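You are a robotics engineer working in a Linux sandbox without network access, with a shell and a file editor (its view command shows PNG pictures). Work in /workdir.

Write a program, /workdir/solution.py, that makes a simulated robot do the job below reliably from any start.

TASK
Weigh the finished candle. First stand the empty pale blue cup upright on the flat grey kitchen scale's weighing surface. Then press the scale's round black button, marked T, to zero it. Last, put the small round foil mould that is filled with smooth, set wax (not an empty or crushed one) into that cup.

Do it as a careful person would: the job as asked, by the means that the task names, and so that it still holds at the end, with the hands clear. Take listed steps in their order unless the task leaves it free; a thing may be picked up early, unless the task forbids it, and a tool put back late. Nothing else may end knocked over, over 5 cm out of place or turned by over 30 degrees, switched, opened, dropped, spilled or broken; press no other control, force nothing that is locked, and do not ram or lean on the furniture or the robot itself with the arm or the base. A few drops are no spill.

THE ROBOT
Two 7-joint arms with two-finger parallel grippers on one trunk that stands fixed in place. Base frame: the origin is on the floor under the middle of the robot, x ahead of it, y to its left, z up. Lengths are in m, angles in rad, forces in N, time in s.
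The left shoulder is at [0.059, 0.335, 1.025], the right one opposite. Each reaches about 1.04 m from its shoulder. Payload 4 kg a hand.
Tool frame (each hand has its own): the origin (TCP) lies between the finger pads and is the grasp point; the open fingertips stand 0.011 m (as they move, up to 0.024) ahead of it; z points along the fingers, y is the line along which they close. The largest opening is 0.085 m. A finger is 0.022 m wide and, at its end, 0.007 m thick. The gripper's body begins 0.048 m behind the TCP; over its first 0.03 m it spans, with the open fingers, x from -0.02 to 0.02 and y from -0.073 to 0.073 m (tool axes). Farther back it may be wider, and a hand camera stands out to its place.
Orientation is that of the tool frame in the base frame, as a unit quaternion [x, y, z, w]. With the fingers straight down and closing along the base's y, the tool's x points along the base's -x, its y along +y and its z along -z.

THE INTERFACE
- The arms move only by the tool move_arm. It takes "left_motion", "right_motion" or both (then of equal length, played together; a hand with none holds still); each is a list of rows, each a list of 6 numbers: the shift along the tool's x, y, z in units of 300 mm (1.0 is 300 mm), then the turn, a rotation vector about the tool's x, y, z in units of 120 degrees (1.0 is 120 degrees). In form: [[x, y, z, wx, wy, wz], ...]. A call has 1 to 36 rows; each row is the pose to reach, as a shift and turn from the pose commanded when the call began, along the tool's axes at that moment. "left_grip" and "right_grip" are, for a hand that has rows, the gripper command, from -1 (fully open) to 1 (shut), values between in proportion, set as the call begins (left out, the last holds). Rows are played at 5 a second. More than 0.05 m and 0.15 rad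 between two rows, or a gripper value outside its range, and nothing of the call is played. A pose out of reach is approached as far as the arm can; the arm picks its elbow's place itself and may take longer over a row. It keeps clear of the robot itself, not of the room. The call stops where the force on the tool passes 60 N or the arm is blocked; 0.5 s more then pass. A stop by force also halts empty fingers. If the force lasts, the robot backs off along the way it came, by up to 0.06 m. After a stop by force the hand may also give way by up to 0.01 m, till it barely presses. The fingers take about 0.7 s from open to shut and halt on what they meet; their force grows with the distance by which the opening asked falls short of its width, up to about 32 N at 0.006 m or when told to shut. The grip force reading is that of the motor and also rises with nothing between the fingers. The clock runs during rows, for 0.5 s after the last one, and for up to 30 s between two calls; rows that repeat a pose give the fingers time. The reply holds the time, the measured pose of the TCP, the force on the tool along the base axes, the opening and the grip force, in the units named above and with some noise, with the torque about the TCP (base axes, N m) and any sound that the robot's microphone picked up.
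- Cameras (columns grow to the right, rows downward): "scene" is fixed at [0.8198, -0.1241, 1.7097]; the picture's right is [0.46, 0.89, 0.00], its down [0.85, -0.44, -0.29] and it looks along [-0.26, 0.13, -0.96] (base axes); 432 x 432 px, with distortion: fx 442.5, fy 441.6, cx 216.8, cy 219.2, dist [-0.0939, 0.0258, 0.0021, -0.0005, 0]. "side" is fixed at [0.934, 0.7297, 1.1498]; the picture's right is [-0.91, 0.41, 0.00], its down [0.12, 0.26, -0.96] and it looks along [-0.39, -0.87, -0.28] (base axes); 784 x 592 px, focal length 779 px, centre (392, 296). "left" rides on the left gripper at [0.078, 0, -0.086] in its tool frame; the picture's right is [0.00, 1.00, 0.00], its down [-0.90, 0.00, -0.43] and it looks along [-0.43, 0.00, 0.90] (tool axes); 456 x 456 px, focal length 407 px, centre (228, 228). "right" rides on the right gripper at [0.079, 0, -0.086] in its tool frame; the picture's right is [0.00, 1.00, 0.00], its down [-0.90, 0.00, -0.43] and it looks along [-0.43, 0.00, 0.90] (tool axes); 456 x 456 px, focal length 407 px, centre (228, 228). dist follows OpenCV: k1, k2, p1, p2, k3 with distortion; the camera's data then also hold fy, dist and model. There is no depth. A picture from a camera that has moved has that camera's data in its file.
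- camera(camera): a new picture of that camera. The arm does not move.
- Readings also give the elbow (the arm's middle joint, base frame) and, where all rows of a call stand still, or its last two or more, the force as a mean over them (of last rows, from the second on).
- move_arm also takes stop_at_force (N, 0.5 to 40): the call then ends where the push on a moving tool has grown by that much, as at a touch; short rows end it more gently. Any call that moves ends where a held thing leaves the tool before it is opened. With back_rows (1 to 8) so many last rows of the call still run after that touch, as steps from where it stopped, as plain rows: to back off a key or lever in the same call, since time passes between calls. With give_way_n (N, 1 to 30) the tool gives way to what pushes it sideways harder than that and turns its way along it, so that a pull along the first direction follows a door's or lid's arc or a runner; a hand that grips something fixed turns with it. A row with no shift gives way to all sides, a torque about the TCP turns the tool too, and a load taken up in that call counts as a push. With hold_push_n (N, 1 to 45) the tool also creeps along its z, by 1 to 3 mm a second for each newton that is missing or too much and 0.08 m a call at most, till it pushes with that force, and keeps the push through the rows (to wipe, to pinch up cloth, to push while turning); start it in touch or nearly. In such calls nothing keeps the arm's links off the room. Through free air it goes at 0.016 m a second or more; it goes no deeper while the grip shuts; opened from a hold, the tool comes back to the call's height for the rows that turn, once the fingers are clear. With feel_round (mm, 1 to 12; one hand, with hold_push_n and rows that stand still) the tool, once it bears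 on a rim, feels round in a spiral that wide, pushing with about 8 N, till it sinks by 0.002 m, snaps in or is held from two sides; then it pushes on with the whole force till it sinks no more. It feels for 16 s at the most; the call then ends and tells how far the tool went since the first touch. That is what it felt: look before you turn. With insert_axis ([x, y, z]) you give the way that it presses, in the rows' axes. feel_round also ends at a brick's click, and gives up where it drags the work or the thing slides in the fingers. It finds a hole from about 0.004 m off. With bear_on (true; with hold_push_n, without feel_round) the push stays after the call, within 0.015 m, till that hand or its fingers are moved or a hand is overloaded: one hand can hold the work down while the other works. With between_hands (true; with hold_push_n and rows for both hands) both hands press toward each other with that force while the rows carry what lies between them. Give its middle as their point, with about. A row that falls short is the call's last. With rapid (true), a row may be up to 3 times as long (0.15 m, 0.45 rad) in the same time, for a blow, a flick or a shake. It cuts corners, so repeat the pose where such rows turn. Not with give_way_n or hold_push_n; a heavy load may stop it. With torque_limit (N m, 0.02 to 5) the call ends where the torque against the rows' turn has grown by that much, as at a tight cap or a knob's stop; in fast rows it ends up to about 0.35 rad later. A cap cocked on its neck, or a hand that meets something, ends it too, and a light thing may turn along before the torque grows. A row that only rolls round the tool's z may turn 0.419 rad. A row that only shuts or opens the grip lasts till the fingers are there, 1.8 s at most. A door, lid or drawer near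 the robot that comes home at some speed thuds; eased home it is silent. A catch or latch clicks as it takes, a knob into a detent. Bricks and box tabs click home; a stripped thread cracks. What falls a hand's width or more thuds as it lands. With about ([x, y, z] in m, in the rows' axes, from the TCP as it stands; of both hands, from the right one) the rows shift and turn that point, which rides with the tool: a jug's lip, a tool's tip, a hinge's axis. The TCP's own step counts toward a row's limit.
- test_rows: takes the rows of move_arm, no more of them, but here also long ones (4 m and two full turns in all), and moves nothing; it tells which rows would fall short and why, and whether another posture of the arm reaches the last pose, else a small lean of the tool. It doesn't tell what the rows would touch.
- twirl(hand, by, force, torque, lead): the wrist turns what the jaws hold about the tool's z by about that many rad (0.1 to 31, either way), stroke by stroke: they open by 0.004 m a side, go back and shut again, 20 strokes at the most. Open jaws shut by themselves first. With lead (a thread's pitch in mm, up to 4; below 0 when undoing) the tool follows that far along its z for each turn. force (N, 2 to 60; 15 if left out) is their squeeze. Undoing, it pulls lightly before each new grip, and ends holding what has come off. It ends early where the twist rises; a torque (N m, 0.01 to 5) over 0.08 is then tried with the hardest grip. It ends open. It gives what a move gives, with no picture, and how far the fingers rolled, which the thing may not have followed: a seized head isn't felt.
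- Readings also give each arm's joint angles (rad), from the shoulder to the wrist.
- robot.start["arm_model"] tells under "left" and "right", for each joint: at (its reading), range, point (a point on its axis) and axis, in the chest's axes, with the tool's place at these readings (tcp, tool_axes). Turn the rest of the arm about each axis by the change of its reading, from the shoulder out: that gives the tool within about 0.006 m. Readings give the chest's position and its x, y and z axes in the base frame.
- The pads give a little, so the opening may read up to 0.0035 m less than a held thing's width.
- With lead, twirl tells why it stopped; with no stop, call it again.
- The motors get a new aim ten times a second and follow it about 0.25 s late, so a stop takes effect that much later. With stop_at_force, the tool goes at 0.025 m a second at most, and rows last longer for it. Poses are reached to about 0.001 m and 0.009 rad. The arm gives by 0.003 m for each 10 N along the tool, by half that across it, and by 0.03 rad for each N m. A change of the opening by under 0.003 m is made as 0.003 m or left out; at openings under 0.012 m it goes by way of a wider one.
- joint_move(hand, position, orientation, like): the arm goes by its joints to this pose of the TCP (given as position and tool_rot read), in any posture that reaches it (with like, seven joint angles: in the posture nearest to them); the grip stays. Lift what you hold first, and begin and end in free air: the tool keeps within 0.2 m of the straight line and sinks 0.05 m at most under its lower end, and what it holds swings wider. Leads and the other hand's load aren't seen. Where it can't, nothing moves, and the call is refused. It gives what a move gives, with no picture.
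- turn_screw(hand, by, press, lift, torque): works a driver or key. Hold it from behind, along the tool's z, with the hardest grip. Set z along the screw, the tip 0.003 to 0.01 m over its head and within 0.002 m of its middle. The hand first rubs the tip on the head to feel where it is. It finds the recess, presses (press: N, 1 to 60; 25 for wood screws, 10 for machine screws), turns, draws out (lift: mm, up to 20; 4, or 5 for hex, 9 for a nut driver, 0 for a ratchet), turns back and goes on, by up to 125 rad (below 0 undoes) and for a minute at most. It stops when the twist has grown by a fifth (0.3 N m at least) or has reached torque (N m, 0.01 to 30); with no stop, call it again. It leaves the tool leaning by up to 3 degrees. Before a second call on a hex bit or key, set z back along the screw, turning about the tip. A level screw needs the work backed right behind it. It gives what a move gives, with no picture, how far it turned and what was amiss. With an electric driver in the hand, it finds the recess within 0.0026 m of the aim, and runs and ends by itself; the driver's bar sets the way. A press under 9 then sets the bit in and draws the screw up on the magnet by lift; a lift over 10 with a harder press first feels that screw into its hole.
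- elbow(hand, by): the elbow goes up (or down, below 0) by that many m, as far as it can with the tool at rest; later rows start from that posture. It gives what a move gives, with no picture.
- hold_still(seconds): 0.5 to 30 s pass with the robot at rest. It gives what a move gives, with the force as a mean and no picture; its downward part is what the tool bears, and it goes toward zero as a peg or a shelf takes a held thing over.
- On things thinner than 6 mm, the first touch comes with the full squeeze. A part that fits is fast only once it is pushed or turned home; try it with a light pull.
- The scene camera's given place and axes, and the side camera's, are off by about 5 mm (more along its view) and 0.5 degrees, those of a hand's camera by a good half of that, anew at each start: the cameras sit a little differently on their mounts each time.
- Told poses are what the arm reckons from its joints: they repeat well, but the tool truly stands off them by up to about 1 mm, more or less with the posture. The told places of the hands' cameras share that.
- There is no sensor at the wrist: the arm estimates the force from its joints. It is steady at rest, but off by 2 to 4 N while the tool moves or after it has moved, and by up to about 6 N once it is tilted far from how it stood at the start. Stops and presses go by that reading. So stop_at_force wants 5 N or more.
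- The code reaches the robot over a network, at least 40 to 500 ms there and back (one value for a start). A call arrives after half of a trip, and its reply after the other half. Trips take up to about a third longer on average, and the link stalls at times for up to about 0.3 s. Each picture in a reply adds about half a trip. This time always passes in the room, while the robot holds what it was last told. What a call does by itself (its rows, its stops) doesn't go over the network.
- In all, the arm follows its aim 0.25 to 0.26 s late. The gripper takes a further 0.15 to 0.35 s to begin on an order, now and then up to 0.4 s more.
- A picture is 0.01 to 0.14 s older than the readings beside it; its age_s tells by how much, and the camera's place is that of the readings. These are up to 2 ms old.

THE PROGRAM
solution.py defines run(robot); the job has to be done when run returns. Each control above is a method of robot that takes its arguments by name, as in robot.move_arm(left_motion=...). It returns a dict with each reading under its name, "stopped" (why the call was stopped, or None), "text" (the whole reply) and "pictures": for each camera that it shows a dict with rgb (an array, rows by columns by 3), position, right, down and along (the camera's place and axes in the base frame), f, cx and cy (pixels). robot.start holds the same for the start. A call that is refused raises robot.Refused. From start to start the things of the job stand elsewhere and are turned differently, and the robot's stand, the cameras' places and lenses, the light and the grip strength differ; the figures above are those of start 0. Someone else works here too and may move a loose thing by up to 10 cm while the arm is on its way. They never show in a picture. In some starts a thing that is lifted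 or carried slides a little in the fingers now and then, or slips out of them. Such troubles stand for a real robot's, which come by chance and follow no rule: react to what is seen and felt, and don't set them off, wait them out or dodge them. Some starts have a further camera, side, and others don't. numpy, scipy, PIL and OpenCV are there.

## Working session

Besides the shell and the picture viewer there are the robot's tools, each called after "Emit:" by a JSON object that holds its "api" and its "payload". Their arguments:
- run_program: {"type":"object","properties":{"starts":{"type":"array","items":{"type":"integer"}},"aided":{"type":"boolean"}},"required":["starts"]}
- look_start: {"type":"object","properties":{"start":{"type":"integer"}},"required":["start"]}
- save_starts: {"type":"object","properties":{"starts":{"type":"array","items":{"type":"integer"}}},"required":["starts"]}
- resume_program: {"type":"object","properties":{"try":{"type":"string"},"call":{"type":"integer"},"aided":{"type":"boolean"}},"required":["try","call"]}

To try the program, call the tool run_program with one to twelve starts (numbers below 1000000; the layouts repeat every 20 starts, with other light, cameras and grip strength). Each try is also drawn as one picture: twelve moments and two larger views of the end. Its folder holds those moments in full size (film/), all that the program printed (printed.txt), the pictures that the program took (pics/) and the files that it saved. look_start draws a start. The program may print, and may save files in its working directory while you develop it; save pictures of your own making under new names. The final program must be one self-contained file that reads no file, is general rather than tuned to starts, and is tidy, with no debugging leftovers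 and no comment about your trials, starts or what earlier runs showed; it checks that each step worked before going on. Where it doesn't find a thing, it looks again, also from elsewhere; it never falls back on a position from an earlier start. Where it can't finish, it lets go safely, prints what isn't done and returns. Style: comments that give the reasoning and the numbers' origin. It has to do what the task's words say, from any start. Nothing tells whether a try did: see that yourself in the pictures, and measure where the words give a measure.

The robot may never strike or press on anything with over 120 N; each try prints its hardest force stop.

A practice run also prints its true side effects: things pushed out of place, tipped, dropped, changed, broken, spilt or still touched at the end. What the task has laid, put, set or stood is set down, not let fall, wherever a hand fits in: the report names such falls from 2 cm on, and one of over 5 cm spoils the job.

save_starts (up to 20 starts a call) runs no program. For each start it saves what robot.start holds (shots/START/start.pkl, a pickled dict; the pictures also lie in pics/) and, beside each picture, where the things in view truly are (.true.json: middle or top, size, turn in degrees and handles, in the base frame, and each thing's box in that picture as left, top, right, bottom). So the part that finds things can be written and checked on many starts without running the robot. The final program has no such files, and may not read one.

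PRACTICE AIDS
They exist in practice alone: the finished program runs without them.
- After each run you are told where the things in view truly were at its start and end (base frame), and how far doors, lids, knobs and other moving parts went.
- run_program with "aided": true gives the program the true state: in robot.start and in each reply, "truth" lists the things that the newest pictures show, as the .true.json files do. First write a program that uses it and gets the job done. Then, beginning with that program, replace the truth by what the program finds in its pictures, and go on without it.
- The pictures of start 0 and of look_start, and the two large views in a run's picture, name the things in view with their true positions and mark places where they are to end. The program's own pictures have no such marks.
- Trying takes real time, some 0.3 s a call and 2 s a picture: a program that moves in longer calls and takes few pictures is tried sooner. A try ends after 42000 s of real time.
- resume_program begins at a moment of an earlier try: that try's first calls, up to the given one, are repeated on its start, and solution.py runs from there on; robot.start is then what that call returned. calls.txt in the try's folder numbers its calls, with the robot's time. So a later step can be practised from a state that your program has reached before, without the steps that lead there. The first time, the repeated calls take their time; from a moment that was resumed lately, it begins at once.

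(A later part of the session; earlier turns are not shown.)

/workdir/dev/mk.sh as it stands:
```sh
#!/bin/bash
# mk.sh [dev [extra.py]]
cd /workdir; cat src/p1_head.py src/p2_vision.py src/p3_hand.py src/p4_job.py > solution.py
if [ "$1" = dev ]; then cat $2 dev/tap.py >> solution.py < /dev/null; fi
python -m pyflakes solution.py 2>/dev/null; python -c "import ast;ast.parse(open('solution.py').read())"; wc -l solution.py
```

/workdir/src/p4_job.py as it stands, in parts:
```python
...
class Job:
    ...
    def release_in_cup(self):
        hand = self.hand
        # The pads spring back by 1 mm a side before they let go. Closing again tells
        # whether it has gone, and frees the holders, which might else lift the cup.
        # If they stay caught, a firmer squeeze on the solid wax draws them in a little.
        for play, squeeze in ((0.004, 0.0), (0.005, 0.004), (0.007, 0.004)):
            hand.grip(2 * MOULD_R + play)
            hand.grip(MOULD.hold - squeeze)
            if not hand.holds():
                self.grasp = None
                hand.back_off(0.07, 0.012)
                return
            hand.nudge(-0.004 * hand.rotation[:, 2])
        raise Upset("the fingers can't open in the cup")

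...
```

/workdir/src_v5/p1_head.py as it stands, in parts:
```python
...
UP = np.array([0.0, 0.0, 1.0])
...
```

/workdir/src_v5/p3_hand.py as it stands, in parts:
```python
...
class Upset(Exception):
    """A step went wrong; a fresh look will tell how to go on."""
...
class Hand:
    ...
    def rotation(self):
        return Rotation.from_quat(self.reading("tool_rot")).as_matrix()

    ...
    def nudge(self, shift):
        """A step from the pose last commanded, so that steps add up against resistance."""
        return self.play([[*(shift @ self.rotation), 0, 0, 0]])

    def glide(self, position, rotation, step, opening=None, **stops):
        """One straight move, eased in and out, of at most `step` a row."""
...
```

```bash
cd /workdir && for d in runs/051*; do echo "$(basename $d)"; grep 'release_in_cup/\(grip\|nudge\)' $d/trace.txt | sed 's/put_mould.release_in_cup.//' | cut -c1-110; done; echo; grep -A12 'stand_cup/pick/grip' runs/051_start115/trace.txt | cut -c1-170 | head -24
```

```text
051_start1025
 56 t113.0 grip l n3 p[0.7173, -0.0482, 0.8435] F[-0.2, 2.2, 1.3] w0.0428 0.0 ask 0.0430  
 57 t114.5 grip l n3 p[0.7173, -0.0481, 0.8435] F[-0.3, 2.3, 0.9] w0.0347 0.0 ask 0.0360  
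051_start1033
 56 t103.8 grip l n3 p[0.7189, -0.0497, 0.8428] F[2.2, -0.8, 1.4] w0.0428 0.0 ask 0.0430  
 57 t105.4 grip l n3 p[0.7189, -0.0497, 0.8428] F[2.3, -0.7, 1.6] w0.0364 0.1 ask 0.0360  
051_start1048
 57 t110.1 grip l n3 p[0.7659, 0.0022, 0.8417] F[0.3, -1.0, 2.3] w0.0425 0.1 ask 0.0430  
 58 t111.8 grip l n3 p[0.7658, 0.0022, 0.8417] F[0.2, -1.1, 2.5] w0.0343 0.1 ask 0.0360  
051_start115
 57 t107.2 grip l n3 p[0.7177, -0.0993, 0.8424] F[0.6, 1.7, -1.9] w0.0428 0.0 ask 0.0430  
 58 t108.6 grip l n3 p[0.7177, -0.0994, 0.8425] F[0.6, 1.6, -1.8] w0.0357 0.0 ask 0.0360  
051_start120
 64 t134.1 grip l n3 p[0.7675, -0.1027, 0.8462] F[-0.8, -0.6, 1.5] w0.0421 0.1 ask 0.0430  
 65 t135.8 grip l n3 p[0.7673, -0.1027, 0.8459] F[0.0, -1.3, 1.2] w0.0359 0.1 ask 0.0360  
051_start123
 82 t145.6 grip l n3 p[0.7139, -0.0482, 0.8421] F[0.1, -1.7, 1.8] w0.0428 0.0 ask 0.0430  
 83 t147.2 grip l n3 p[0.7139, -0.0482, 0.8421] F[0.3, -1.6, 1.8] w0.0349 0.0 ask 0.0360  
051_start2017
 56 t135.0 grip l n3 p[0.7188, -0.0013, 0.8424] F[2.5, 1.9, -1.6] w0.0425 0.2 ask 0.0430  
 57 t137.6 grip l n3 p[0.7187, -0.0013, 0.8423] F[2.5, 1.9, -1.6] w0.0363 0.0 ask 0.0360  
051_start3012
 64 t118.9 grip l n3 p[0.7695, -0.0511, 0.8428] F[0.5, -1.0, 1.4] w0.0425 0.0 ask 0.0430  
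 65 t120.5 grip l n3 p[0.7695, -0.0511, 0.8429] F[0.7, -0.9, 1.3] w0.0365 0.0 ask 0.0360  

 16 t43.2 stand_cup/pick/grip l n3 p[0.7515, 0.2107, 0.815] F[0.4, 0.5, -1.0] w0.0752 25.9 ask 0.0730 stopped in row 3 (left hand): the held thing left the tool; the comm
 17 t44.9 stand_cup/pick/grip l n3 p[0.7515, 0.2108, 0.8153] F[0.2, 0.8, 0.1] w0.0773 12.7 ask 0.0730  
 18 t47.1 stand_cup/carry/go l n8 p[0.751, 0.2104, 0.8487] F[0.5, 1.9, -1.2] w0.0747 8.8   
 19 t51.9 stand_cup/carry/go l n21 p[0.7224, -0.1033, 0.8493] F[0.6, 1.1, -0.9] w0.0743 7.9   
 20 stand_cup/look camera {'camera': 'left'} ('weighing', [0.719, -0.101, 0.828], 2) ('wax-fill', [0.804, 0.09, 0.771], 0)
       scale_is_at True
 21 t55.0 stand_cup l n9 p[0.7223, -0.1027, 0.8319] F[0.6, 0.8, 0.2] w0.0747 6.7  stopped in row 9 (left hand): the held thing left the tool; the commanded pose is now th
 22 t56.6 stand_cup/grip l n3 p[0.7221, -0.1029, 0.8319] F[0.6, 0.6, -0.9] w0.0851 0.1 ask 0.0850  
 23 t59.2 stand_cup/back_off/go l n10 p[0.6974, -0.0863, 0.8952] F[-0.2, 1.3, -1.1] w0.0851 0.1   
 24 t61.4 inspect/views_of_scale/look_from_above/go l n8 p[0.6538, -0.082, 1.0397] F[0.5, 2.0, -0.6] w0.0851 0.2 ask 0.0850  
 25 inspect/views_of_scale/look_from_above/look camera {'camera': 'left'} ('weighing', [0.718, -0.1, 0.812], 0) ('wax-fill', [0.804, 0.09, 0.771], 0)
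       see_button [ 0.6141 -0.1552  0.7831]
       see_scale (array([ 0.7   , -0.1006,  0.7801]), np.float64(0.001))
       see_cup [ 0.7177 -0.1002  0.8426]
```

```bash
cd /workdir && printf '\nHOLDER_DEPTH = 0.0185\n' > dev/x_deep.py && dev/mk.sh dev dev/x_deep.py
```

```text
1145 solution.py
```

Emit:
{"api": "run_program", "payload": {"starts": [3012,1025,1048,1033], "aided": true}}

```text
start 3012: the program ran to its end; ended at 733 s after 401 calls; force stops 0; side effects: filled mould is still touched; weigh cup is still touched; picture: runs/052_start3012/film.png
truly, at the start (base frame, m): weighing cup middle [0.595, 0.244, 0.794], turned 63.0 degrees; kitchen scale pan top [0.768, -0.05, 0.782], turned -90.0 degrees; kitchen scale tare button middle [0.664, -0.105, 0.783], slid to -0.0 (shut 0.0, open 0.002); wax-filled foil mould middle [0.573, 0.006, 0.771], turned 173.0 degrees; sponge middle [0.65, -0.28, 0.78]
truly, at the end (base frame, m): weighing cup middle [0.339, 0.455, 1.079], turned 79.0 degrees; kitchen scale pan top [0.768, -0.05, 0.782], turned -90.0 degrees; kitchen scale tare button middle [0.664, -0.106, 0.783], slid to -0.0 (shut 0.0, open 0.002); wax-filled foil mould middle [0.345, 0.455, 1.086], turned -141.0 degrees
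truly, parts that move: kitchen scale tare button slides from 0 (shut) to 2 (open) mm: -0 at the start, -0 to 2 on the way, -0 at the end; upper organiser drawer slides from 0 (shut) to 85 (open) mm: 0 at the start, 0 to 0 on the way, 0 at the end; lower organiser drawer slides from 0 (shut) to 85 (open) mm: 0 at the start, 0 to 0 on the way, 0 at the end
 16 t44.2 stand_cup/pick/grip l n3 p[0.6011, 0.2436, 0.8149] F[-0.6, -1.5, 0.8] w0.0761 0.2 ask 0.0730 stopped in row 3 (left hand): the held thing left the tool; the com
Looking again: the fingers can't open in the cup.
Looking again: the wax-filled mould has been moved.
Looking again: the fingers can't open in the cup.
Looking again: the fingers can't open in the cup.
Looking again: the fingers can't open in the cup.
Looking again: the fingers can't open in the cup.
Looking again: the fingers can't open in the cup.
Looking again: the fingers can't open in the cup.
Looking again: the fingers can't open in the cup.
Looking again: the fingers can't open in the cup.
Looking again: the scale isn't to be seen.
Looking again: the scale isn't to be seen.
Not done: putting the mould into the cup.

start 1025: the program ran to its end; ended at 161 s after 77 calls; force stops 0; side effects: none; picture: runs/052_start1025/film.png
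truly, at the start (base frame, m): weighing cup middle [0.642, 0.162, 0.794], turned 14.0 degrees; kitchen scale pan top [0.718, -0.05, 0.782], turned -90.0 degrees; kitchen scale tare button middle [0.614, -0.105, 0.783], slid to -0.0 (shut 0.0, open 0.002); wax-filled foil mould middle [0.586, 0.302, 0.771], turned 178.0 degrees; sponge middle [0.6, -0.28, 0.78]; kitchen scale middle [0.7, -0.05, 0.773], turned -90.0 degrees
truly, at the end (base frame, m): weighing cup middle [0.718, -0.048, 0.812], turned -6.0 degrees; kitchen scale pan top [0.718, -0.05, 0.782], turned -90.0 degrees; kitchen scale tare button middle [0.614, -0.105, 0.783], slid to -0.0 (shut 0.0, open 0.002); wax-filled foil mould middle [0.72, -0.047, 0.793], turned 152.0 degrees; steel spoon middle [0.528, 0.628, 0.769], turned -89.0 degrees; foil mould middle [0.614, 0.395, 0.767], turned 58.0 degrees; cooling tray middle [0.62, -0.52, 0.772], turned -94.0 degrees; sponge middle [0.6, -0.28, 0.78]
truly, parts that move: kitchen scale tare button slides from 0 (shut) to 2 (open) mm: -0 at the start, -0 to 2 on the way, -0 at the end; upper organiser drawer slides from 0 (shut) to 85 (open) mm: 0 at the start, 0 to 0 on the way, 0 at the end; lower organiser drawer slides from 0 (shut) to 85 (open) mm: 0 at the start, 0 to 0 on the way, 0 at the end
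Looking again: the cup has been moved.
Done.

start 1048: the program ran to its end; ended at 135 s after 67 calls; force stops 0; side effects: none; picture: runs/052_start1048/film.png
truly, at the start (base frame, m): weighing cup middle [0.803, 0.312, 0.794], turned 130.0 degrees; kitchen scale pan top [0.768, 0.0, 0.782], turned -90.0 degrees; kitchen scale tare button middle [0.664, -0.055, 0.783], slid to -0.0 (shut 0.0, open 0.002); wax-filled foil mould middle [0.589, 0.165, 0.771], turned 69.0 degrees; sponge middle [0.65, -0.23, 0.78]; foil mould middle [0.664, 0.445, 0.767], turned 58.0 degrees; kitchen scale middle [0.75, 0.0, 0.773], turned -90.0 degrees
truly, at the end (base frame, m): weighing cup middle [0.766, 0.002, 0.812], turned 107.0 degrees; kitchen scale pan top [0.768, 0.0, 0.782], turned -90.0 degrees; kitchen scale tare button middle [0.664, -0.055, 0.783], slid to -0.0 (shut 0.0, open 0.002); wax-filled foil mould middle [0.767, 0.002, 0.793], turned 57.0 degrees
truly, parts that move: kitchen scale tare button slides from 0 (shut) to 2 (open) mm: -0 at the start, -0 to 2 on the way, -0 at the end; upper organiser drawer slides from 0 (shut) to 85 (open) mm: 0 at the start, 0 to 0 on the way, 0 at the end; lower organiser drawer slides from 0 (shut) to 85 (open) mm: 0 at the start, 0 to 0 on the way, 0 at the end
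Done.

start 1033: the program ran to its end; ended at 227 s after 126 calls; force stops 0; side effects: none; picture: runs/052_start1033/film.png
truly, at the start (base frame, m): weighing cup middle [0.691, 0.214, 0.794], turned -127.0 degrees; kitchen scale pan top [0.718, -0.05, 0.782], turned -90.0 degrees; kitchen scale tare button middle [0.614, -0.105, 0.783], slid to -0.0 (shut 0.0, open 0.002); wax-filled foil mould middle [0.542, 0.196, 0.771], turned 74.0 degrees; sponge middle [0.6, -0.28, 0.78]; kitchen scale middle [0.7, -0.05, 0.773], turned -90.0 degrees; foil mould middle [0.614, 0.395, 0.767], turned 58.0 degrees
truly, at the end (base frame, m): weighing cup middle [0.718, -0.051, 0.812], turned -136.0 degrees; kitchen scale pan top [0.718, -0.05, 0.782], turned -90.0 degrees; kitchen scale tare button middle [0.614, -0.105, 0.783], slid to -0.0 (shut 0.0, open 0.002); wax-filled foil mould middle [0.717, -0.05, 0.793], turned 55.0 degrees; steel spoon middle [0.529, 0.627, 0.769], turned -89.0 degrees; foil mould middle [0.614, 0.395, 0.767], turned 58.0 degrees; cooling tray middle [0.62, -0.52, 0.772], turned -94.0 degrees; sponge middle [0.6, -0.28, 0.78]
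truly, parts that move: kitchen scale tare button slides from 0 (shut) to 2 (open) mm: -0 at the start, -0 to 2 on the way, -0 at the end; upper organiser drawer slides from 0 (shut) to 85 (open) mm: 0 at the start, 0 to 0 on the way, 0 at the end; lower organiser drawer slides from 0 (shut) to 85 (open) mm: 0 at the start, 0 to 0 on the way, 0 at the end
Looking again: the cup has been moved.
 23 t51.6 stand_cup/pick/grip l n3 p[0.6617, 0.1553, 0.8139] F[1.9, 2.3, 2.0] w0.0763 0.1 ask 0.0730 stopped in row 3 (left hand): the held thing left the tool; the comma
 58 t103.7 put_mould/carry/go l n13 p[0.6296, 0.0731, 0.8251] F[-0.4, 1.2, 0.5] w0.036 0.0  stopped in row 10 (left hand): the held thing left the tool; the commanded pos
Looking again: the move was stopped: stopped in row 10 (left hand): the held thing left the tool; the commanded pose is now the measured one.
Looking again: the fingers can't open in the cup.
 91 t161.8 let_go l n34 p[0.6066, 0.1027, 0.8744] F[1.1, 1.6, 1.9] w0.032 0.0  stopped in row 9 (left hand): the held thing left the tool; the commanded pose is now the m
Done.
```

```bash
cd /workdir && for d in runs/052*; do echo "$(basename $d)"; grep 'release_in_cup/\(grip\|nudge\)\|let_go' $d/trace.txt | sed 's/put_mould.release_in_cup.//' | cut -c1-110; done
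```

```text
052_start1025
 12 t37.3 let_go/rise l n5 p[0.6104, 0.1727, 0.8933] F[2.5, 2.3, -0.9] w0.0853 0.1   
 65 t132.2 grip l n3 p[0.7195, -0.0469, 0.8343] F[-1.5, 0.3, 0.4] w0.0397 0.0 ask 0.0430  
 66 t135.1 grip l n3 p[0.7192, -0.0465, 0.8338] F[-1.6, 0.2, -0.3] w0.0387 3.8 ask 0.0360  
 67 t136.0 nudge l n1 p[0.7179, -0.0455, 0.8379] F[-1.4, -0.5, -1.9] w0.0387 4.0   
 68 t142.2 grip l n3 p[0.7179, -0.0455, 0.8376] F[-1.2, -0.4, -1.8] w0.0397 0.1 ask 0.0440  
 69 t143.9 grip l n3 p[0.718, -0.0455, 0.8375] F[-1.4, -0.5, -1.5] w0.0387 23.1 ask 0.0320  
 70 t144.8 nudge l n1 p[0.7159, -0.0452, 0.841] F[-0.7, -0.1, -1.3] w0.0387 23.4   
 71 t146.6 grip l n3 p[0.7162, -0.0453, 0.8416] F[-0.5, -0.4, -0.7] w0.0437 0.0 ask 0.0460  
 72 t148.3 grip l n3 p[0.7159, -0.0451, 0.8414] F[-0.7, -0.6, -1.1] w0.0319 0.0 ask 0.0320  
052_start1033
 12 t35.9 let_go/rise l n5 p[0.6609, 0.219, 0.8923] F[-0.4, 1.2, 0.1] w0.0853 0.1   
 59 t106.3 let_go/rise l n10 p[0.6012, 0.0879, 0.8937] F[2.0, 2.7, 0.5] w0.036 0.1   
 80 t137.0 grip l n3 p[0.7213, -0.0528, 0.8391] F[0.6, 0.1, 3.4] w0.0425 0.0 ask 0.0430  
 81 t138.6 grip l n3 p[0.7213, -0.0529, 0.839] F[0.8, -0.2, 3.3] w0.0385 21.8 ask 0.0360  
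 82 t140.1 nudge l n1 p[0.7182, -0.0512, 0.8371] F[1.7, 0.3, 2.5] w0.0385 9.3   
 83 t146.1 grip l n3 p[0.7182, -0.0511, 0.8371] F[1.6, 0.3, 2.0] w0.0407 0.0 ask 0.0440  
 84 t147.9 grip l n3 p[0.7182, -0.051, 0.8371] F[1.7, -0.2, 1.9] w0.0385 41.8 ask 0.0320  
 85 t148.7 nudge l n1 p[0.7172, -0.0508, 0.8403] F[1.0, 1.0, 2.0] w0.0385 41.8   
 86 t151.3 grip l n3 p[0.7173, -0.0508, 0.8405] F[0.3, 1.5, 2.8] w0.0432 0.0 ask 0.0460  
 87 t153.7 grip l n3 p[0.7172, -0.0508, 0.8402] F[0.3, 1.2, 2.3] w0.0385 42.7 ask 0.0320  
 88 t154.4 nudge l n1 p[0.7158, -0.0495, 0.8437] F[0.7, 0.8, 2.1] w0.0385 42.1   
 89 t156.6 let_go/rise l n8 p[0.6955, -0.0376, 0.8939] F[2.6, 0.2, 0.5] w0.0385 41.5   
 90 t159.6 let_go l n12 p[0.6073, 0.1031, 0.8938] F[0.3, 0.7, 2.7] w0.0385 41.5   
 91 t161.8 let_go l n34 p[0.6066, 0.1027, 0.8744] F[1.1, 1.6, 1.9] w0.032 0.0  stopped in row 9 (left hand): t
 92 t163.2 let_go/grip l n3 p[0.6067, 0.1026, 0.8743] F[0.8, 1.6, 2.4] w0.0518 0.1 ask 0.0520  
 93 t164.8 let_go/rise l n5 p[0.5982, 0.1061, 0.8935] F[1.7, 0.8, 2.6] w0.0518 0.1   
114 t200.4 grip l n3 p[0.7199, -0.0526, 0.8383] F[2.1, 0.9, 2.2] w0.0403 0.0 ask 0.0430  
115 t202.5 grip l n3 p[0.7199, -0.0526, 0.8384] F[2.0, 1.0, 2.3] w0.0382 8.2 ask 0.0360  
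116 t203.3 nudge l n1 p[0.7183, -0.0518, 0.8382] F[3.4, 0.4, 5.0] w0.0382 8.8   
117 t209.3 grip l n3 p[0.7172, -0.0512, 0.8381] F[2.8, 1.6, 5.5] w0.0418 0.1 ask 0.0440  
118 t210.9 grip l n3 p[0.7178, -0.0511, 0.8368] F[2.1, 0.9, 1.8] w0.0382 33.4 ask 0.0320  
119 t211.7 nudge l n1 p[0.7161, -0.0509, 0.8401] F[1.9, 2.0, 1.8] w0.0382 33.8   
120 t213.2 grip l n3 p[0.7165, -0.05, 0.8408] F[1.1, 1.5, 3.1] w0.0446 0.1 ask 0.0460  
121 t214.9 grip l n3 p[0.7161, -0.051, 0.84] F[-0.5, 2.6, 1.0] w0.0317 0.1 ask 0.0320  
052_start1048
 58 t116.6 grip l n3 p[0.7653, 0.0025, 0.8319] F[1.0, -1.5, 3.6] w0.0391 0.1 ask 0.0430  
 59 t118.5 grip l n3 p[0.7662, 0.0022, 0.8315] F[0.5, -1.2, 2.2] w0.0388 18.8 ask 0.0360  
 60 t119.3 nudge l n1 p[0.7643, 0.0029, 0.8354] F[0.2, -1.3, 0.6] w0.0388 18.3   
 61 t120.8 grip l n3 p[0.7642, 0.0024, 0.8363] F[0.1, -1.5, 2.8] w0.0432 0.0 ask 0.0440  
 62 t122.5 grip l n3 p[0.7638, 0.0029, 0.8351] F[1.9, -1.3, 1.0] w0.0316 0.1 ask 0.0320  
052_start3012
 59 t109.7 grip l n3 p[0.7702, -0.0504, 0.8363] F[-0.1, -1.0, 5.7] w0.0413 0.0 ask 0.0430  
 60 t111.8 grip l n3 p[0.7702, -0.0506, 0.8364] F[-0.3, -1.4, 5.7] w0.0384 8.1 ask 0.0360  
 61 t112.6 nudge l n1 p[0.7677, -0.0493, 0.8364] F[1.0, -1.5, 3.1] w0.0384 8.2   
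 62 t114.5 grip l n3 p[0.7677, -0.0493, 0.8364] F[1.1, -1.6, 3.9] w0.0415 0.1 ask 0.0440  
 63 t116.6 grip l n3 p[0.7673, -0.0487, 0.8359] F[0.6, -1.1, 2.1] w0.0384 32.0 ask 0.0320  
 64 t117.4 nudge l n1 p[0.7664, -0.0484, 0.8397] F[0.0, -0.5, 0.2] w0.0384 32.0   
 65 t123.4 grip l n3 p[0.7664, -0.0485, 0.8392] F[-0.2, -0.5, 0.3] w0.0408 0.0 ask 0.0460  
 66 t125.5 grip l n3 p[0.7663, -0.0484, 0.8396] F[0.2, -0.6, 0.5] w0.0384 32.0 ask 0.0320  
 67 t126.3 nudge l n1 p[0.7645, -0.0467, 0.8429] F[0.8, -1.1, 0.7] w0.0384 32.3   
 68 t128.5 let_go/rise l n8 p[0.7437, -0.0362, 0.893] F[2.4, -0.4, -0.3] w0.0384 32.3   
 69 t131.6 let_go l n13 p[0.5695, 0.0086, 0.8933] F[-0.4, -0.7, 0.9] w0.0384 32.5   
 70 t138.8 let_go l n33 p[0.5705, 0.0083, 0.7901] F[-0.5, -1.1, 2.0] w0.0384 32.5   
 71 t140.4 let_go/grip l n3 p[0.57, 0.0085, 0.7898] F[-0.9, -1.1, 0.8] w0.0521 0.1 ask 0.0520  
 72 t143.8 let_go/rise l n14 p[0.529, 0.035, 0.8939] F[1.0, -0.9, 0.2] w0.0521 0.0   
 81 t155.0 let_go/rise l n8 p[0.5301, 0.0351, 0.8926] F[1.0, -0.7, 1.3] w0.0521 0.0   
102 t185.4 grip l n3 p[0.7687, -0.0491, 0.8368] F[0.7, -1.3, 1.9] w0.0415 0.0 ask 0.0430  
103 t187.0 grip l n3 p[0.7686, -0.049, 0.8368] F[0.8, -1.2, 2.0] w0.0384 8.0 ask 0.0360  
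104 t187.8 nudge l n1 p[0.7674, -0.0479, 0.8369] F[-0.1, -1.5, 3.8] w0.0384 8.0   
105 t189.4 grip l n3 p[0.7674, -0.0479, 0.8367] F[0.5, -1.2, 4.0] w0.042 0.0 ask 0.0440  
106 t191.0 grip l n3 p[0.7671, -0.0477, 0.8358] F[0.2, -1.5, 4.0] w0.0384 31.5 ask 0.0320  
107 t191.8 nudge l n1 p[0.7658, -0.0474, 0.8387] F[-0.5, -1.5, 0.4] w0.0384 31.8   
108 t197.8 grip l n3 p[0.7656, -0.0473, 0.8394] F[-0.7, -1.6, 0.4] w0.0413 0.0 ask 0.0460  
109 t199.6 grip l n3 p[0.7656, -0.0473, 0.8393] F[-0.8, -1.8, 0.7] w0.0384 32.3 ask 0.0320  
110 t200.3 nudge l n1 p[0.7642, -0.046, 0.8424] F[-0.9, -1.3, 0.1] w0.0384 32.3   
111 t202.5 let_go/rise l n8 p[0.7431, -0.0348, 0.8938] F[-1.1, 1.3, -1.5] w0.0384 32.3   
112 t205.3 let_go l n11 p[0.6287, 0.0567, 0.8947] F[0.6, 0.0, -0.3] w0.0384 32.3   
113 t212.7 let_go l n34 p[0.6276, 0.0555, 0.7897] F[0.5, 1.3, 1.6] w0.0384 32.6   
114 t214.3 let_go/grip l n3 p[0.6277, 0.0554, 0.789] F[0.2, -0.3, 0.8] w0.0521 0.0 ask 0.0520  
115 t217.7 let_go/rise l n14 p[0.5876, 0.084, 0.893] F[1.4, -1.5, 0.4] w0.0521 0.1   
136 t247.7 grip l n3 p[0.7692, -0.0487, 0.8368] F[0.0, -1.9, 0.0] w0.0415 0.0 ask 0.0430  
137 t249.3 grip l n3 p[0.7693, -0.0487, 0.8369] F[0.3, -1.8, 0.3] w0.0384 8.5 ask 0.0360  
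138 t250.1 nudge l n1 p[0.7662, -0.0474, 0.8368] F[0.6, -1.6, 1.2] w0.0384 8.4   
139 t251.7 grip l n3 p[0.7661, -0.0474, 0.8366] F[0.5, -1.7, 2.2] w0.042 0.0 ask 0.0440  
140 t253.3 grip l n3 p[0.766, -0.0472, 0.8359] F[0.6, -1.6, 2.5] w0.0384 32.2 ask 0.0320  
141 t254.1 nudge l n1 p[0.7647, -0.0467, 0.8389] F[0.1, -2.3, 0.2] w0.0384 32.0   
142 t260.0 grip l n3 p[0.7648, -0.0467, 0.8391] F[0.3, -2.7, 0.2] w0.0415 0.0 ask 0.0460  
143 t262.3 grip l n3 p[0.7649, -0.0467, 0.839] F[0.1, -2.5, 0.5] w0.0384 32.7 ask 0.0320  
144 t263.1 nudge l n1 p[0.7636, -0.0454, 0.8433] F[-0.9, -1.2, -0.4] w0.0384 32.4   
145 t265.3 let_go/rise l n8 p[0.7432, -0.0339, 0.8936] F[-1.0, -1.1, -0.1] w0.0384 32.0   
146 t268.1 let_go l n11 p[0.6278, 0.055, 0.8929] F[2.0, -1.6, 2.7] w0.0384 33.0   
147 t275.5 let_go l n34 p[0.6291, 0.0563, 0.7903] F[0.5, -1.0, 1.6] w0.0384 32.5   
148 t277.2 let_go/grip l n3 p[0.629, 0.0566, 0.7893] F[0.3, -2.0, 2.5] w0.0521 0.1 ask 0.0520  
149 t280.6 let_go/rise l n14 p[0.5884, 0.0844, 0.8931] F[0.5, -0.4, 1.8] w0.0521 0.0   
172 t314.0 grip l n3 p[0.7668, -0.0478, 0.8365] F[1.0, 0.2, 0.2] w0.0413 0.0 ask 0.0430  
173 t316.1 grip l n3 p[0.7668, -0.0478, 0.8367] F[1.1, 0.3, 0.2] w0.0384 8.1 ask 0.0360  
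174 t317.0 nudge l n1 p[0.765, -0.0466, 0.8368] F[0.6, -0.8, 1.9] w0.0384 7.6   
175 t318.8 grip l n3 p[0.7649, -0.0465, 0.8366] F[1.1, -1.2, 2.5] w0.0415 0.0 ask 0.0440  
176 t320.6 grip l n3 p[0.7644, -0.0472, 0.836] F[1.2, -0.3, 0.7] w0.0384 31.4 ask 0.0320  
177 t321.4 nudge l n1 p[0.7635, -0.0461, 0.839] F[0.8, -1.7, 0.4] w0.0384 31.4   
178 t327.4 grip l n3 p[0.7635, -0.0463, 0.8386] F[1.0, -1.5, 0.6] w0.0413 0.0 ask 0.0460  
179 t328.9 grip l n3 p[0.7635, -0.0463, 0.8386] F[0.6, -1.4, 0.7] w0.0384 34.5 ask 0.0320  
180 t329.7 nudge l n1 p[0.7618, -0.0459, 0.8429] F[-0.4, -1.4, 0.6] w0.0384 34.5   
181 t331.9 let_go/rise l n8 p[0.741, -0.0342, 0.8928] F[0.6, -1.1, 0.5] w0.0384 34.5   
182 t334.7 let_go l n11 p[0.6291, 0.0569, 0.8937] F[0.8, -0.5, 1.0] w0.0384 34.4   
183 t342.1 let_go l n34 p[0.6297, 0.0569, 0.7894] F[-1.3, -1.5, 3.0] w0.0384 34.8   
184 t343.6 let_go/grip l n3 p[0.6296, 0.0569, 0.7893] F[-0.6, -1.2, 2.4] w0.0521 0.0 ask 0.0520  
185 t347.0 let_go/rise l n14 p[0.5887, 0.0852, 0.893] F[0.0, -0.4, 1.1] w0.0521 0.0   
206 t377.5 grip l n3 p[0.7665, -0.0478, 0.8365] F[0.1, -1.0, 1.3] w0.042 0.1 ask 0.0430  
207 t379.5 grip l n3 p[0.7665, -0.0477, 0.8366] F[-0.1, -1.2, 1.9] w0.0384 7.7 ask 0.0360  
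208 t380.4 nudge l n1 p[0.7655, -0.0471, 0.8371] F[0.2, -1.3, 2.5] w0.0384 7.8   
209 t382.0 grip l n3 p[0.7649, -0.0467, 0.8369] F[0.4, -2.1, 2.9] w0.0425 0.1 ask 0.0440  
210 t383.6 grip l n3 p[0.7644, -0.0466, 0.8362] F[-0.1, -2.2, 0.6] w0.0384 31.9 ask 0.0320  
211 t384.4 nudge l n1 p[0.7634, -0.0452, 0.8396] F[-0.5, -1.5, -0.7] w0.0384 31.5   
212 t390.4 grip l n3 p[0.7636, -0.0462, 0.8397] F[-0.7, -1.8, -0.3] w0.0415 0.2 ask 0.0460  
213 t392.4 grip l n3 p[0.7636, -0.0462, 0.8396] F[-0.6, -1.8, -0.1] w0.0384 32.4 ask 0.0320  
214 t393.2 nudge l n1 p[0.7615, -0.0445, 0.8437] F[-0.9, -0.9, -0.7] w0.0384 33.1   
215 t395.4 let_go/rise l n8 p[0.7415, -0.0338, 0.8928] F[0.5, -1.8, 0.5] w0.0384 32.8   
216 t398.4 let_go l n11 p[0.6301, 0.0557, 0.8931] F[-0.2, -0.3, 0.9] w0.0384 32.6   
217 t405.7 let_go l n34 p[0.6309, 0.0557, 0.7899] F[0.4, -0.9, 1.8] w0.0384 32.6   
218 t407.3 let_go/grip l n3 p[0.631, 0.0557, 0.79] F[0.4, -0.9, 1.8] w0.0521 0.0 ask 0.0520  
219 t410.7 let_go/rise l n14 p[0.5916, 0.0836, 0.8932] F[0.0, -0.8, 0.3] w0.0521 0.1   
240 t440.4 grip l n3 p[0.7666, -0.0475, 0.8367] F[-0.2, -1.6, 2.0] w0.0415 0.0 ask 0.0430  
241 t442.0 grip l n3 p[0.7666, -0.0474, 0.8368] F[0.0, -1.6, 2.0] w0.0384 7.9 ask 0.0360  
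242 t442.8 nudge l n1 p[0.7646, -0.0467, 0.8368] F[0.7, -0.5, 2.1] w0.0384 8.5   
243 t444.6 grip l n3 p[0.7643, -0.0471, 0.8367] F[0.9, -0.5, 1.8] w0.042 0.1 ask 0.0440  
244 t446.3 grip l n3 p[0.7643, -0.0471, 0.8367] F[0.7, -0.7, 2.0] w0.0384 32.6 ask 0.0320  
245 t447.1 nudge l n1 p[0.7636, -0.0459, 0.8404] F[1.2, -0.7, 1.4] w0.0384 32.0   
246 t448.7 grip l n3 p[0.7636, -0.0459, 0.8401] F[0.8, -0.6, 1.3] w0.0439 0.0 ask 0.0460  
247 t450.7 grip l n3 p[0.7636, -0.046, 0.84] F[1.0, -0.5, 1.6] w0.0384 35.2 ask 0.0320  
248 t451.6 nudge l n1 p[0.7617, -0.0454, 0.8441] F[1.0, -0.1, 0.4] w0.0384 34.9   
249 t453.8 let_go/rise l n8 p[0.7413, -0.0341, 0.8924] F[1.1, -1.4, -0.2] w0.0384 34.8   
250 t456.6 let_go l n11 p[0.6312, 0.0564, 0.8936] F[-1.0, -0.9, 1.5] w0.0384 34.9   
251 t463.9 let_go l n34 p[0.6306, 0.0563, 0.7913] F[-1.1, -0.7, 4.9] w0.0384 36.0   
252 t465.7 let_go/grip l n3 p[0.6305, 0.0564, 0.7894] F[-1.0, -1.4, 1.7] w0.0521 0.1 ask 0.0520  
253 t469.1 let_go/rise l n14 p[0.5898, 0.0844, 0.8932] F[0.3, -0.9, 0.6] w0.0521 0.0   
274 t499.2 grip l n3 p[0.7664, -0.0466, 0.8368] F[-1.0, 1.2, 3.6] w0.0415 0.1 ask 0.0430  
275 t500.8 grip l n3 p[0.7663, -0.0465, 0.8369] F[-0.7, 0.8, 3.1] w0.0384 7.9 ask 0.0360  
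276 t502.3 nudge l n1 p[0.7643, -0.0455, 0.837] F[-0.9, -0.2, 5.4] w0.0384 7.7   
277 t504.1 grip l n3 p[0.7644, -0.0456, 0.8369] F[-1.4, 0.1, 6.2] w0.0425 0.2 ask 0.0440  
278 t505.7 grip l n3 p[0.7642, -0.0455, 0.8362] F[-1.2, 0.5, 5.7] w0.0384 31.7 ask 0.0320  
279 t507.2 nudge l n1 p[0.7628, -0.0446, 0.8398] F[0.0, -0.1, 1.1] w0.0384 32.1   
280 t513.2 grip l n3 p[0.7628, -0.0447, 0.84] F[-0.4, -0.2, 1.2] w0.042 0.2 ask 0.0460  
281 t514.8 grip l n3 p[0.7629, -0.0447, 0.8399] F[-0.5, 0.0, 1.5] w0.0384 31.9 ask 0.0320  
282 t515.6 nudge l n1 p[0.7614, -0.0445, 0.8441] F[-0.6, -0.1, 1.7] w0.0384 32.6   
283 t517.8 let_go/rise l n8 p[0.7415, -0.0331, 0.8933] F[-0.5, -0.5, 0.1] w0.0384 32.6   
284 t520.6 let_go l n11 p[0.6305, 0.0571, 0.8932] F[0.6, -1.8, 0.8] w0.0384 32.6   
285 t527.8 let_go l n33 p[0.6305, 0.0576, 0.7905] F[0.6, -0.8, 0.7] w0.0384 32.3   
286 t529.4 let_go/grip l n3 p[0.6305, 0.0575, 0.7905] F[0.4, -0.5, 0.2] w0.0521 0.1 ask 0.0520  
287 t532.8 let_go/rise l n14 p[0.5906, 0.0849, 0.8933] F[-0.4, -1.2, 0.2] w0.0521 0.0   
308 t563.0 grip l n3 p[0.7664, -0.0463, 0.8366] F[-0.6, -1.5, -0.5] w0.0415 0.0 ask 0.0430  
309 t564.6 grip l n3 p[0.7663, -0.0463, 0.8367] F[-0.7, -1.6, -0.2] w0.0384 8.5 ask 0.0360  
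310 t565.4 nudge l n1 p[0.7645, -0.0446, 0.8367] F[0.8, -1.7, -0.5] w0.0384 8.2   
311 t567.0 grip l n3 p[0.7646, -0.0453, 0.8363] F[0.2, -1.3, 1.8] w0.042 0.1 ask 0.0440  
312 t568.5 grip l n3 p[0.764, -0.0452, 0.8359] F[-0.1, -1.1, 0.6] w0.0384 32.2 ask 0.0320  
313 t569.3 nudge l n1 p[0.7619, -0.0444, 0.8392] F[0.0, -0.2, 0.7] w0.0384 32.3   
314 t575.3 grip l n3 p[0.7629, -0.0442, 0.8394] F[0.1, 0.0, -0.2] w0.0425 0.1 ask 0.0460  
315 t576.9 grip l n3 p[0.7629, -0.0442, 0.8394] F[0.2, -0.2, -0.1] w0.0384 32.0 ask 0.0320  
316 t577.7 nudge l n1 p[0.7609, -0.0438, 0.8425] F[0.3, -0.3, -0.5] w0.0384 31.8   
317 t579.9 let_go/rise l n8 p[0.7404, -0.0322, 0.8939] F[-0.4, -1.7, 0.8] w0.0384 31.3   
318 t582.6 let_go l n11 p[0.6307, 0.058, 0.8944] F[0.2, -1.3, 0.4] w0.0384 31.3   
319 t590.0 let_go l n34 p[0.6312, 0.0573, 0.7906] F[-0.2, -1.2, 4.6] w0.0384 32.5   
320 t591.8 let_go/grip l n3 p[0.6309, 0.0576, 0.7893] F[0.3, -1.1, 1.7] w0.0521 0.1 ask 0.0520  
321 t595.2 let_go/rise l n14 p[0.5906, 0.0852, 0.8929] F[1.5, -0.7, -0.4] w0.0521 0.0   
342 t626.6 grip l n3 p[0.767, -0.0469, 0.8377] F[-0.1, -0.2, 0.6] w0.0425 0.0 ask 0.0430  
343 t628.5 grip l n3 p[0.767, -0.047, 0.8378] F[0.1, -0.2, 0.7] w0.0389 8.4 ask 0.0360  
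344 t629.3 nudge l n1 p[0.7652, -0.0449, 0.8376] F[-0.1, -1.3, 2.9] w0.0389 8.2   
345 t630.9 grip l n3 p[0.7646, -0.0444, 0.8375] F[-0.6, -0.1, 3.4] w0.0427 0.1 ask 0.0440  
346 t632.5 grip l n3 p[0.7639, -0.0442, 0.8362] F[-0.8, -0.4, 1.9] w0.0389 35.9 ask 0.0320  
347 t633.2 nudge l n1 p[0.7628, -0.0441, 0.8393] F[-0.2, -0.6, 0.2] w0.0389 36.1   
348 t639.2 grip l n3 p[0.7628, -0.0441, 0.84] F[-0.1, -0.6, 0.5] w0.0425 0.0 ask 0.0460  
349 t640.8 grip l n3 p[0.7628, -0.0441, 0.8399] F[0.0, -0.7, 0.7] w0.0389 32.4 ask 0.0320  
350 t641.7 nudge l n1 p[0.7613, -0.0429, 0.8434] F[-0.6, -1.5, 1.1] w0.0389 32.6   
351 t643.9 let_go/rise l n8 p[0.7404, -0.0325, 0.8933] F[0.1, -0.7, 0.0] w0.0389 32.4   
352 t646.7 let_go l n11 p[0.6314, 0.059, 0.8934] F[1.0, -1.1, -1.5] w0.0389 32.1   
353 t651.7 let_go l n33 p[0.6312, 0.0582, 0.8218] F[-2.4, 0.0, 2.1] w0.0389 31.9  stopped in row 22 (left hand
354 t657.6 let_go/grip l n3 p[0.6312, 0.0585, 0.8217] F[-2.1, 0.4, 1.6] w0.0449 0.1 ask 0.0520  
355 t660.2 let_go/rise l n10 p[0.6071, 0.0816, 0.8927] F[-0.5, -0.8, 0.0] w0.0449 0.1   
```

```bash
cd /workdir && python - <<'EOF'
p='src/p4_job.py'; s=open(p).read()
a="""        for play, squeeze in ((0.004, 0.0), (0.005, 0.004), (0.007, 0.004)):
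"""
b="""        for play, squeeze in ((0.004, 0.0), (0.005, 0.004), (0.007, 0.004), (0.009, 0.004)):
"""
assert a in s; s=s.replace(a,b)
a="""            hand.nudge(-0.004 * hand.rotation[:, 2])
        raise Upset("the fingers can't open in the cup")"""
b="""            hand.glide(hand.position + 0.004 * UP, hand.rotation, 0.004)  # to where the cup is wider
        raise Upset("the fingers can't open in the cup")"""
assert a in s; s=s.replace(a,b)
open(p,'w').write(s)
EOF
sed -n '/def put_mould/,/# ---- The whole/p' src/p4_job.py; dev/mk.sh dev dev/x_deep.py
```

```text
    def put_mould(self):
        hand = self.hand
        foot, lean = self.pick(self.mould)
        low = self.table + SCALE_H + CARRY_GAP + hand.position[2] - foot[2]
        high = low + CUP_H
        self.carry(at_level(hand.position, low), step=0.01, within=0.005)
        # Carry it no higher than need be: the hand's side nears the cup at 0.14 m.
        heading = hand.heading_to(self.cup)
        rotation, ahead = downward(heading, lean), unit(heading)
        distance = level_distance(hand.position, self.cup)
        if distance > 0.15:
            near = self.cup + (hand.position - self.cup) * 0.14 / distance
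            self.carry(at_level(near, low), rotation)
            self.carry(at_level(near, high), step=0.02)
        else:
            self.carry(hand.withdrawn(high), step=0.02)

        def deepest():
            # The rim is measured less well against the grey scale than the table's height is known.
            level = max(self.cup[2], self.table + SCALE_H + CUP_H) - HOLDER_DEPTH
            # Leaning, the holders come nearest to the rim behind them: hence 3 mm forward.
            holder = at_level(self.cup, level) + 0.003 * ahead
            return holder - (tip_ahead(2 * MOULD_R) - FINGER_END) * rotation[:, 2]

        for _ in range(6):
            # From 2 cm short of the cup's middle, the hand hides least of its rim.
            self.carry(at_level(deepest(), high) - 0.02 * ahead, rotation, within=0.002)
            rim = see_cup(hand.look(), self.cup, 0.02)
            if rim is None:
                raise Upset("the cup has been moved")
            shift, self.cup = level_distance(rim, self.cup), rim
            if shift < 0.002:
                break
        self.carry(deepest() + 0.008 * UP, rotation, 0.01, within=0.0007, stop_at_force=TOUCH)
        hand.glide(deepest(), rotation, 0.004, stop_at_force=TOUCH)
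        self.release_in_cup()

    def release_in_cup(self):
        hand = self.hand
        # The pads spring back by 1 mm a side before they let go. Closing again tells
        # whether it has gone, and frees the holders, which might else lift the cup.
        # If they stay caught, a firmer squeeze on the solid wax draws them in a little.
        for play, squeeze in ((0.004, 0.0), (0.005, 0.004), (0.007, 0.004), (0.009, 0.004)):
            hand.grip(2 * MOULD_R + play)
            hand.grip(MOULD.hold - squeeze)
            if not hand.holds():
                self.grasp = None
                hand.back_off(0.07, 0.012)
                return
            hand.glide(hand.position + 0.004 * UP, hand.rotation, 0.004)  # to where the cup is wider
        raise Upset("the fingers can't open in the cup")

    # ---- The whole ----
1145 solution.py
```

Emit:
{"api": "run_program", "payload": {"starts": [3012,1033,115], "aided": true}}

```text
start 3012: the program ran to its end; ended at 161 s after 84 calls; force stops 0; side effects: none; picture: runs/053_start3012/film.png
truly, at the start (base frame, m): weighing cup middle [0.595, 0.244, 0.794], turned 63.0 degrees; kitchen scale pan top [0.768, -0.05, 0.782], turned -90.0 degrees; kitchen scale tare button middle [0.664, -0.105, 0.783], slid to -0.0 (shut 0.0, open 0.002); wax-filled foil mould middle [0.573, 0.006, 0.771], turned 173.0 degrees; sponge middle [0.65, -0.28, 0.78]
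truly, at the end (base frame, m): weighing cup middle [0.771, -0.051, 0.812], turned 45.0 degrees; kitchen scale pan top [0.768, -0.05, 0.782], turned -90.0 degrees; kitchen scale tare button middle [0.664, -0.105, 0.783], slid to -0.0 (shut 0.0, open 0.002); wax-filled foil mould middle [0.775, -0.052, 0.793], turned 179.0 degrees
truly, parts that move: kitchen scale tare button slides from 0 (shut) to 2 (open) mm: -0 at the start, -0 to 2 on the way, -0 at the end
 16 t44.7 stand_cup/pick/grip l n3 p[0.6013, 0.2431, 0.8145] F[-0.2, -0.5, 1.7] w0.0756 5.9 ask 0.0730 stopped in row 3 (left hand): the held thing left the tool; the com
 17 t46.4 stand_cup/pick/grip l n3 p[0.601, 0.2432, 0.8146] F[-0.6, -0.4, 0.8] w0.0744 1.5 ask 0.0730 stopped in row 3 (left hand): the held thing left the tool; the comm
Looking again: the wax-filled mould has been moved.
Done.

start 1033: the program ran to its end; ended at 148 s after 84 calls; force stops 0; side effects: none; picture: runs/053_start1033/film.png
truly, at the start (base frame, m): weighing cup middle [0.691, 0.214, 0.794], turned -127.0 degrees; kitchen scale pan top [0.718, -0.05, 0.782], turned -90.0 degrees; kitchen scale tare button middle [0.614, -0.105, 0.783], slid to -0.0 (shut 0.0, open 0.002); wax-filled foil mould middle [0.542, 0.196, 0.771], turned 74.0 degrees; sponge middle [0.6, -0.28, 0.78]; kitchen scale middle [0.7, -0.05, 0.773], turned -90.0 degrees; foil mould middle [0.614, 0.395, 0.767], turned 58.0 degrees
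truly, at the end (base frame, m): weighing cup middle [0.72, -0.051, 0.812], turned -146.0 degrees; kitchen scale pan top [0.718, -0.05, 0.782], turned -90.0 degrees; kitchen scale tare button middle [0.614, -0.105, 0.783], slid to -0.0 (shut 0.0, open 0.002); wax-filled foil mould middle [0.725, -0.054, 0.793], turned 34.0 degrees; foil mould middle [0.614, 0.395, 0.767], turned 58.0 degrees; steel spoon middle [0.529, 0.627, 0.769], turned -89.0 degrees; cooling tray middle [0.62, -0.52, 0.772], turned -94.0 degrees; sponge middle [0.6, -0.28, 0.78]
truly, parts that move: kitchen scale tare button slides from 0 (shut) to 2 (open) mm: -0 at the start, -0 to 2 on the way, -0 at the end; upper organiser drawer slides from 0 (shut) to 85 (open) mm: 0 at the start, 0 to 0 on the way, 0 at the end; lower organiser drawer slides from 0 (shut) to 85 (open) mm: 0 at the start, 0 to 0 on the way, 0 at the end
 50 t92.2 put_mould/carry/go l n13 p[0.6302, 0.073, 0.825] F[0.4, 0.6, 3.6] w0.0356 0.1  stopped in row 10 (left hand): the held thing left the tool; the commanded pose i
Looking again: the move was stopped: stopped in row 10 (left hand): the held thing left the tool; the commanded pose is now the measured one.
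Done.

start 115: the program ran to its end; ended at 143 s after 72 calls; force stops 0; side effects: none; picture: runs/053_start115/film.png
truly, at the start (base frame, m): weighing cup middle [0.746, 0.211, 0.794], turned -119.0 degrees; kitchen scale pan top [0.718, -0.1, 0.782], turned -90.0 degrees; kitchen scale tare button middle [0.614, -0.155, 0.783], slid to -0.0 (shut 0.0, open 0.002); wax-filled foil mould middle [0.804, 0.09, 0.771], turned -39.0 degrees; foil mould middle [0.614, 0.345, 0.767], turned 58.0 degrees; foil mould middle [0.691, 0.355, 0.767], turned -81.0 degrees; foil mould middle [0.689, 0.397, 0.767], turned -119.0 degrees; foil mould middle [0.727, 0.414, 0.767], turned 138.0 degrees; foil mould middle [0.672, 0.505, 0.767], turned -69.0 degrees; sponge middle [0.6, -0.33, 0.78]; foil mould middle [0.748, 0.45, 0.767], turned 19.0 degrees; foil mould middle [0.716, 0.491, 0.767], turned 56.0 degrees; tabbed wick middle [0.8, 0.38, 0.765], turned 155.0 degrees; foil mould middle [0.649, 0.551, 0.767], turned 129.0 degrees; steel spoon middle [0.529, 0.577, 0.769], turned -89.0 degrees; tabbed wick middle [0.814, 0.378, 0.767], turned -8.0 degrees
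truly, at the end (base frame, m): weighing cup middle [0.718, -0.102, 0.812], turned -141.0 degrees; kitchen scale pan top [0.718, -0.1, 0.782], turned -90.0 degrees; kitchen scale tare button middle [0.614, -0.155, 0.783], slid to -0.0 (shut 0.0, open 0.002); wax-filled foil mould middle [0.719, -0.104, 0.793], turned -63.0 degrees; steel spoon middle [0.529, 0.577, 0.769], turned -89.0 degrees; sponge middle [0.6, -0.33, 0.78]; hot plate knob middle [0.511, 0.705, 0.792], turned to 0.0 degrees (shut 0.0, open 240.0); foil mould middle [0.614, 0.345, 0.767], turned 58.0 degrees; cooling tray middle [0.62, -0.57, 0.772], turned -94.0 degrees
truly, parts that move: kitchen scale tare button slides from 0 (shut) to 2 (open) mm: -0 at the start, -0 to 2 on the way, -0 at the end; hot plate knob turns from 0 (shut) to 240 (open) degrees: 0 at the start, 0 to 0 on the way, 0 at the end; upper organiser drawer slides from 0 (shut) to 85 (open) mm: 0 at the start, 0 to 0 on the way, 0 at the end; lower organiser drawer slides from 0 (shut) to 85 (open) mm: 0 at the start, 0 to 0 on the way, 0 at the end
 16 t43.5 stand_cup/pick/grip l n3 p[0.751, 0.2097, 0.815] F[-0.1, 1.0, -0.2] w0.0747 14.1 ask 0.0730 stopped in row 3 (left hand): the held thing left the tool; the comm
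 17 t45.1 stand_cup/pick/grip l n3 p[0.7503, 0.2098, 0.8149] F[0.0, 2.1, -0.1] w0.0821 2.3 ask 0.0730 stopped in row 3 (left hand): the held thing left the tool; the comm
Done.
```

```bash
cd /workdir && for d in $(ls -d runs/* | tail -3); do echo "$(basename $d)"; grep 'release_in_cup' $d/trace.txt | sed 's/put_mould.release_in_cup.//' | cut -c1-110 | head -14; done
```

```text
053_start1033
 72 t124.8 grip l n3 p[0.7192, -0.0509, 0.834] F[0.2, 1.9, 2.6] w0.0407 0.0 ask 0.0430  
 73 t126.4 grip l n3 p[0.7191, -0.0509, 0.8336] F[0.5, 2.2, 2.0] w0.0385 16.6 ask 0.0360  
 74 t127.8 l n4 p[0.7188, -0.0505, 0.8381] F[0.9, 2.6, 0.4] w0.0385 16.9   
 75 t129.4 grip l n3 p[0.7188, -0.0505, 0.8379] F[0.9, 2.6, 0.4] w0.0432 0.0 ask 0.0440  
 76 t131.4 grip l n3 p[0.7188, -0.0505, 0.8378] F[0.8, 2.7, 0.5] w0.0385 42.5 ask 0.0320  
 77 t132.8 l n4 p[0.7189, -0.0508, 0.8423] F[0.7, 1.8, 0.4] w0.0385 42.0   
 78 t134.4 grip l n3 p[0.7188, -0.0508, 0.8421] F[0.8, 2.2, 0.6] w0.0446 0.0 ask 0.0460  
 79 t136.0 grip l n3 p[0.7188, -0.0508, 0.8421] F[0.8, 2.2, 0.8] w0.0317 0.0 ask 0.0320  
 80 t138.8 back_off/go l n11 p[0.6933, -0.0354, 0.9056] F[1.6, 0.8, 0.6] w0.0317 0.1   
053_start115
 60 t114.9 grip l n3 p[0.7177, -0.1011, 0.8348] F[0.0, 0.2, 2.5] w0.0405 0.2 ask 0.0430  
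 61 t117.0 grip l n3 p[0.7177, -0.1011, 0.8346] F[0.9, 1.4, 2.3] w0.0384 8.6 ask 0.0360  
 62 t118.3 l n4 p[0.7171, -0.101, 0.837] F[0.4, 1.1, -0.7] w0.0384 8.5   
 63 t124.3 grip l n3 p[0.7171, -0.101, 0.8372] F[0.3, 0.8, -1.1] w0.0412 0.1 ask 0.0440  
 64 t126.2 grip l n3 p[0.7171, -0.1009, 0.8371] F[0.2, 0.8, -0.8] w0.0384 35.0 ask 0.0320  
 65 t127.6 l n4 p[0.7175, -0.1007, 0.8412] F[1.4, 0.9, -1.3] w0.0384 34.9   
 66 t129.2 grip l n3 p[0.7174, -0.1007, 0.8412] F[0.9, 0.3, -1.6] w0.0455 0.1 ask 0.0460  
 67 t130.7 grip l n3 p[0.7173, -0.1006, 0.8412] F[0.9, 0.4, -1.9] w0.032 0.1 ask 0.0320  
 68 t133.5 back_off/go l n11 p[0.6923, -0.0841, 0.9045] F[1.4, 1.0, -2.0] w0.032 0.1   
053_start3012
 69 t128.5 grip l n3 p[0.77, -0.0506, 0.8345] F[-0.6, -0.5, 3.4] w0.0401 0.0 ask 0.0430  
 70 t129.9 grip l n3 p[0.7702, -0.0505, 0.8345] F[-1.4, -0.2, 2.8] w0.0384 9.9 ask 0.0360  
 71 t131.4 l n4 p[0.7699, -0.05, 0.836] F[-1.1, -0.4, -0.7] w0.0384 10.6   
 72 t137.4 grip l n3 p[0.7698, -0.0501, 0.8363] F[-0.9, 0.0, -0.2] w0.0401 0.1 ask 0.0440  
 73 t139.0 grip l n3 p[0.7699, -0.05, 0.8363] F[-1.0, 0.0, -0.2] w0.0384 33.2 ask 0.0320  
 74 t140.4 l n4 p[0.77, -0.0502, 0.8401] F[-0.3, -0.7, -0.5] w0.0384 33.5   
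 75 t142.0 grip l n3 p[0.7701, -0.0502, 0.8399] F[0.0, -0.5, -0.6] w0.0449 0.1 ask 0.0460  
 76 t144.0 grip l n3 p[0.7702, -0.0502, 0.84] F[-0.3, -0.7, -0.5] w0.0384 39.8 ask 0.0320  
 77 t145.3 l n4 p[0.7701, -0.0501, 0.8438] F[0.1, -0.3, 0.0] w0.0384 39.0   
 78 t146.9 grip l n3 p[0.7701, -0.0501, 0.8437] F[0.0, -0.4, -0.5] w0.0473 0.1 ask 0.0480  
 79 t148.9 grip l n3 p[0.7701, -0.0501, 0.8437] F[0.1, -0.2, 0.1] w0.0324 0.0 ask 0.0320  
 80 t151.7 back_off/go l n11 p[0.7432, -0.0359, 0.9079] F[0.4, -0.7, -0.3] w0.0324 0.1   
```

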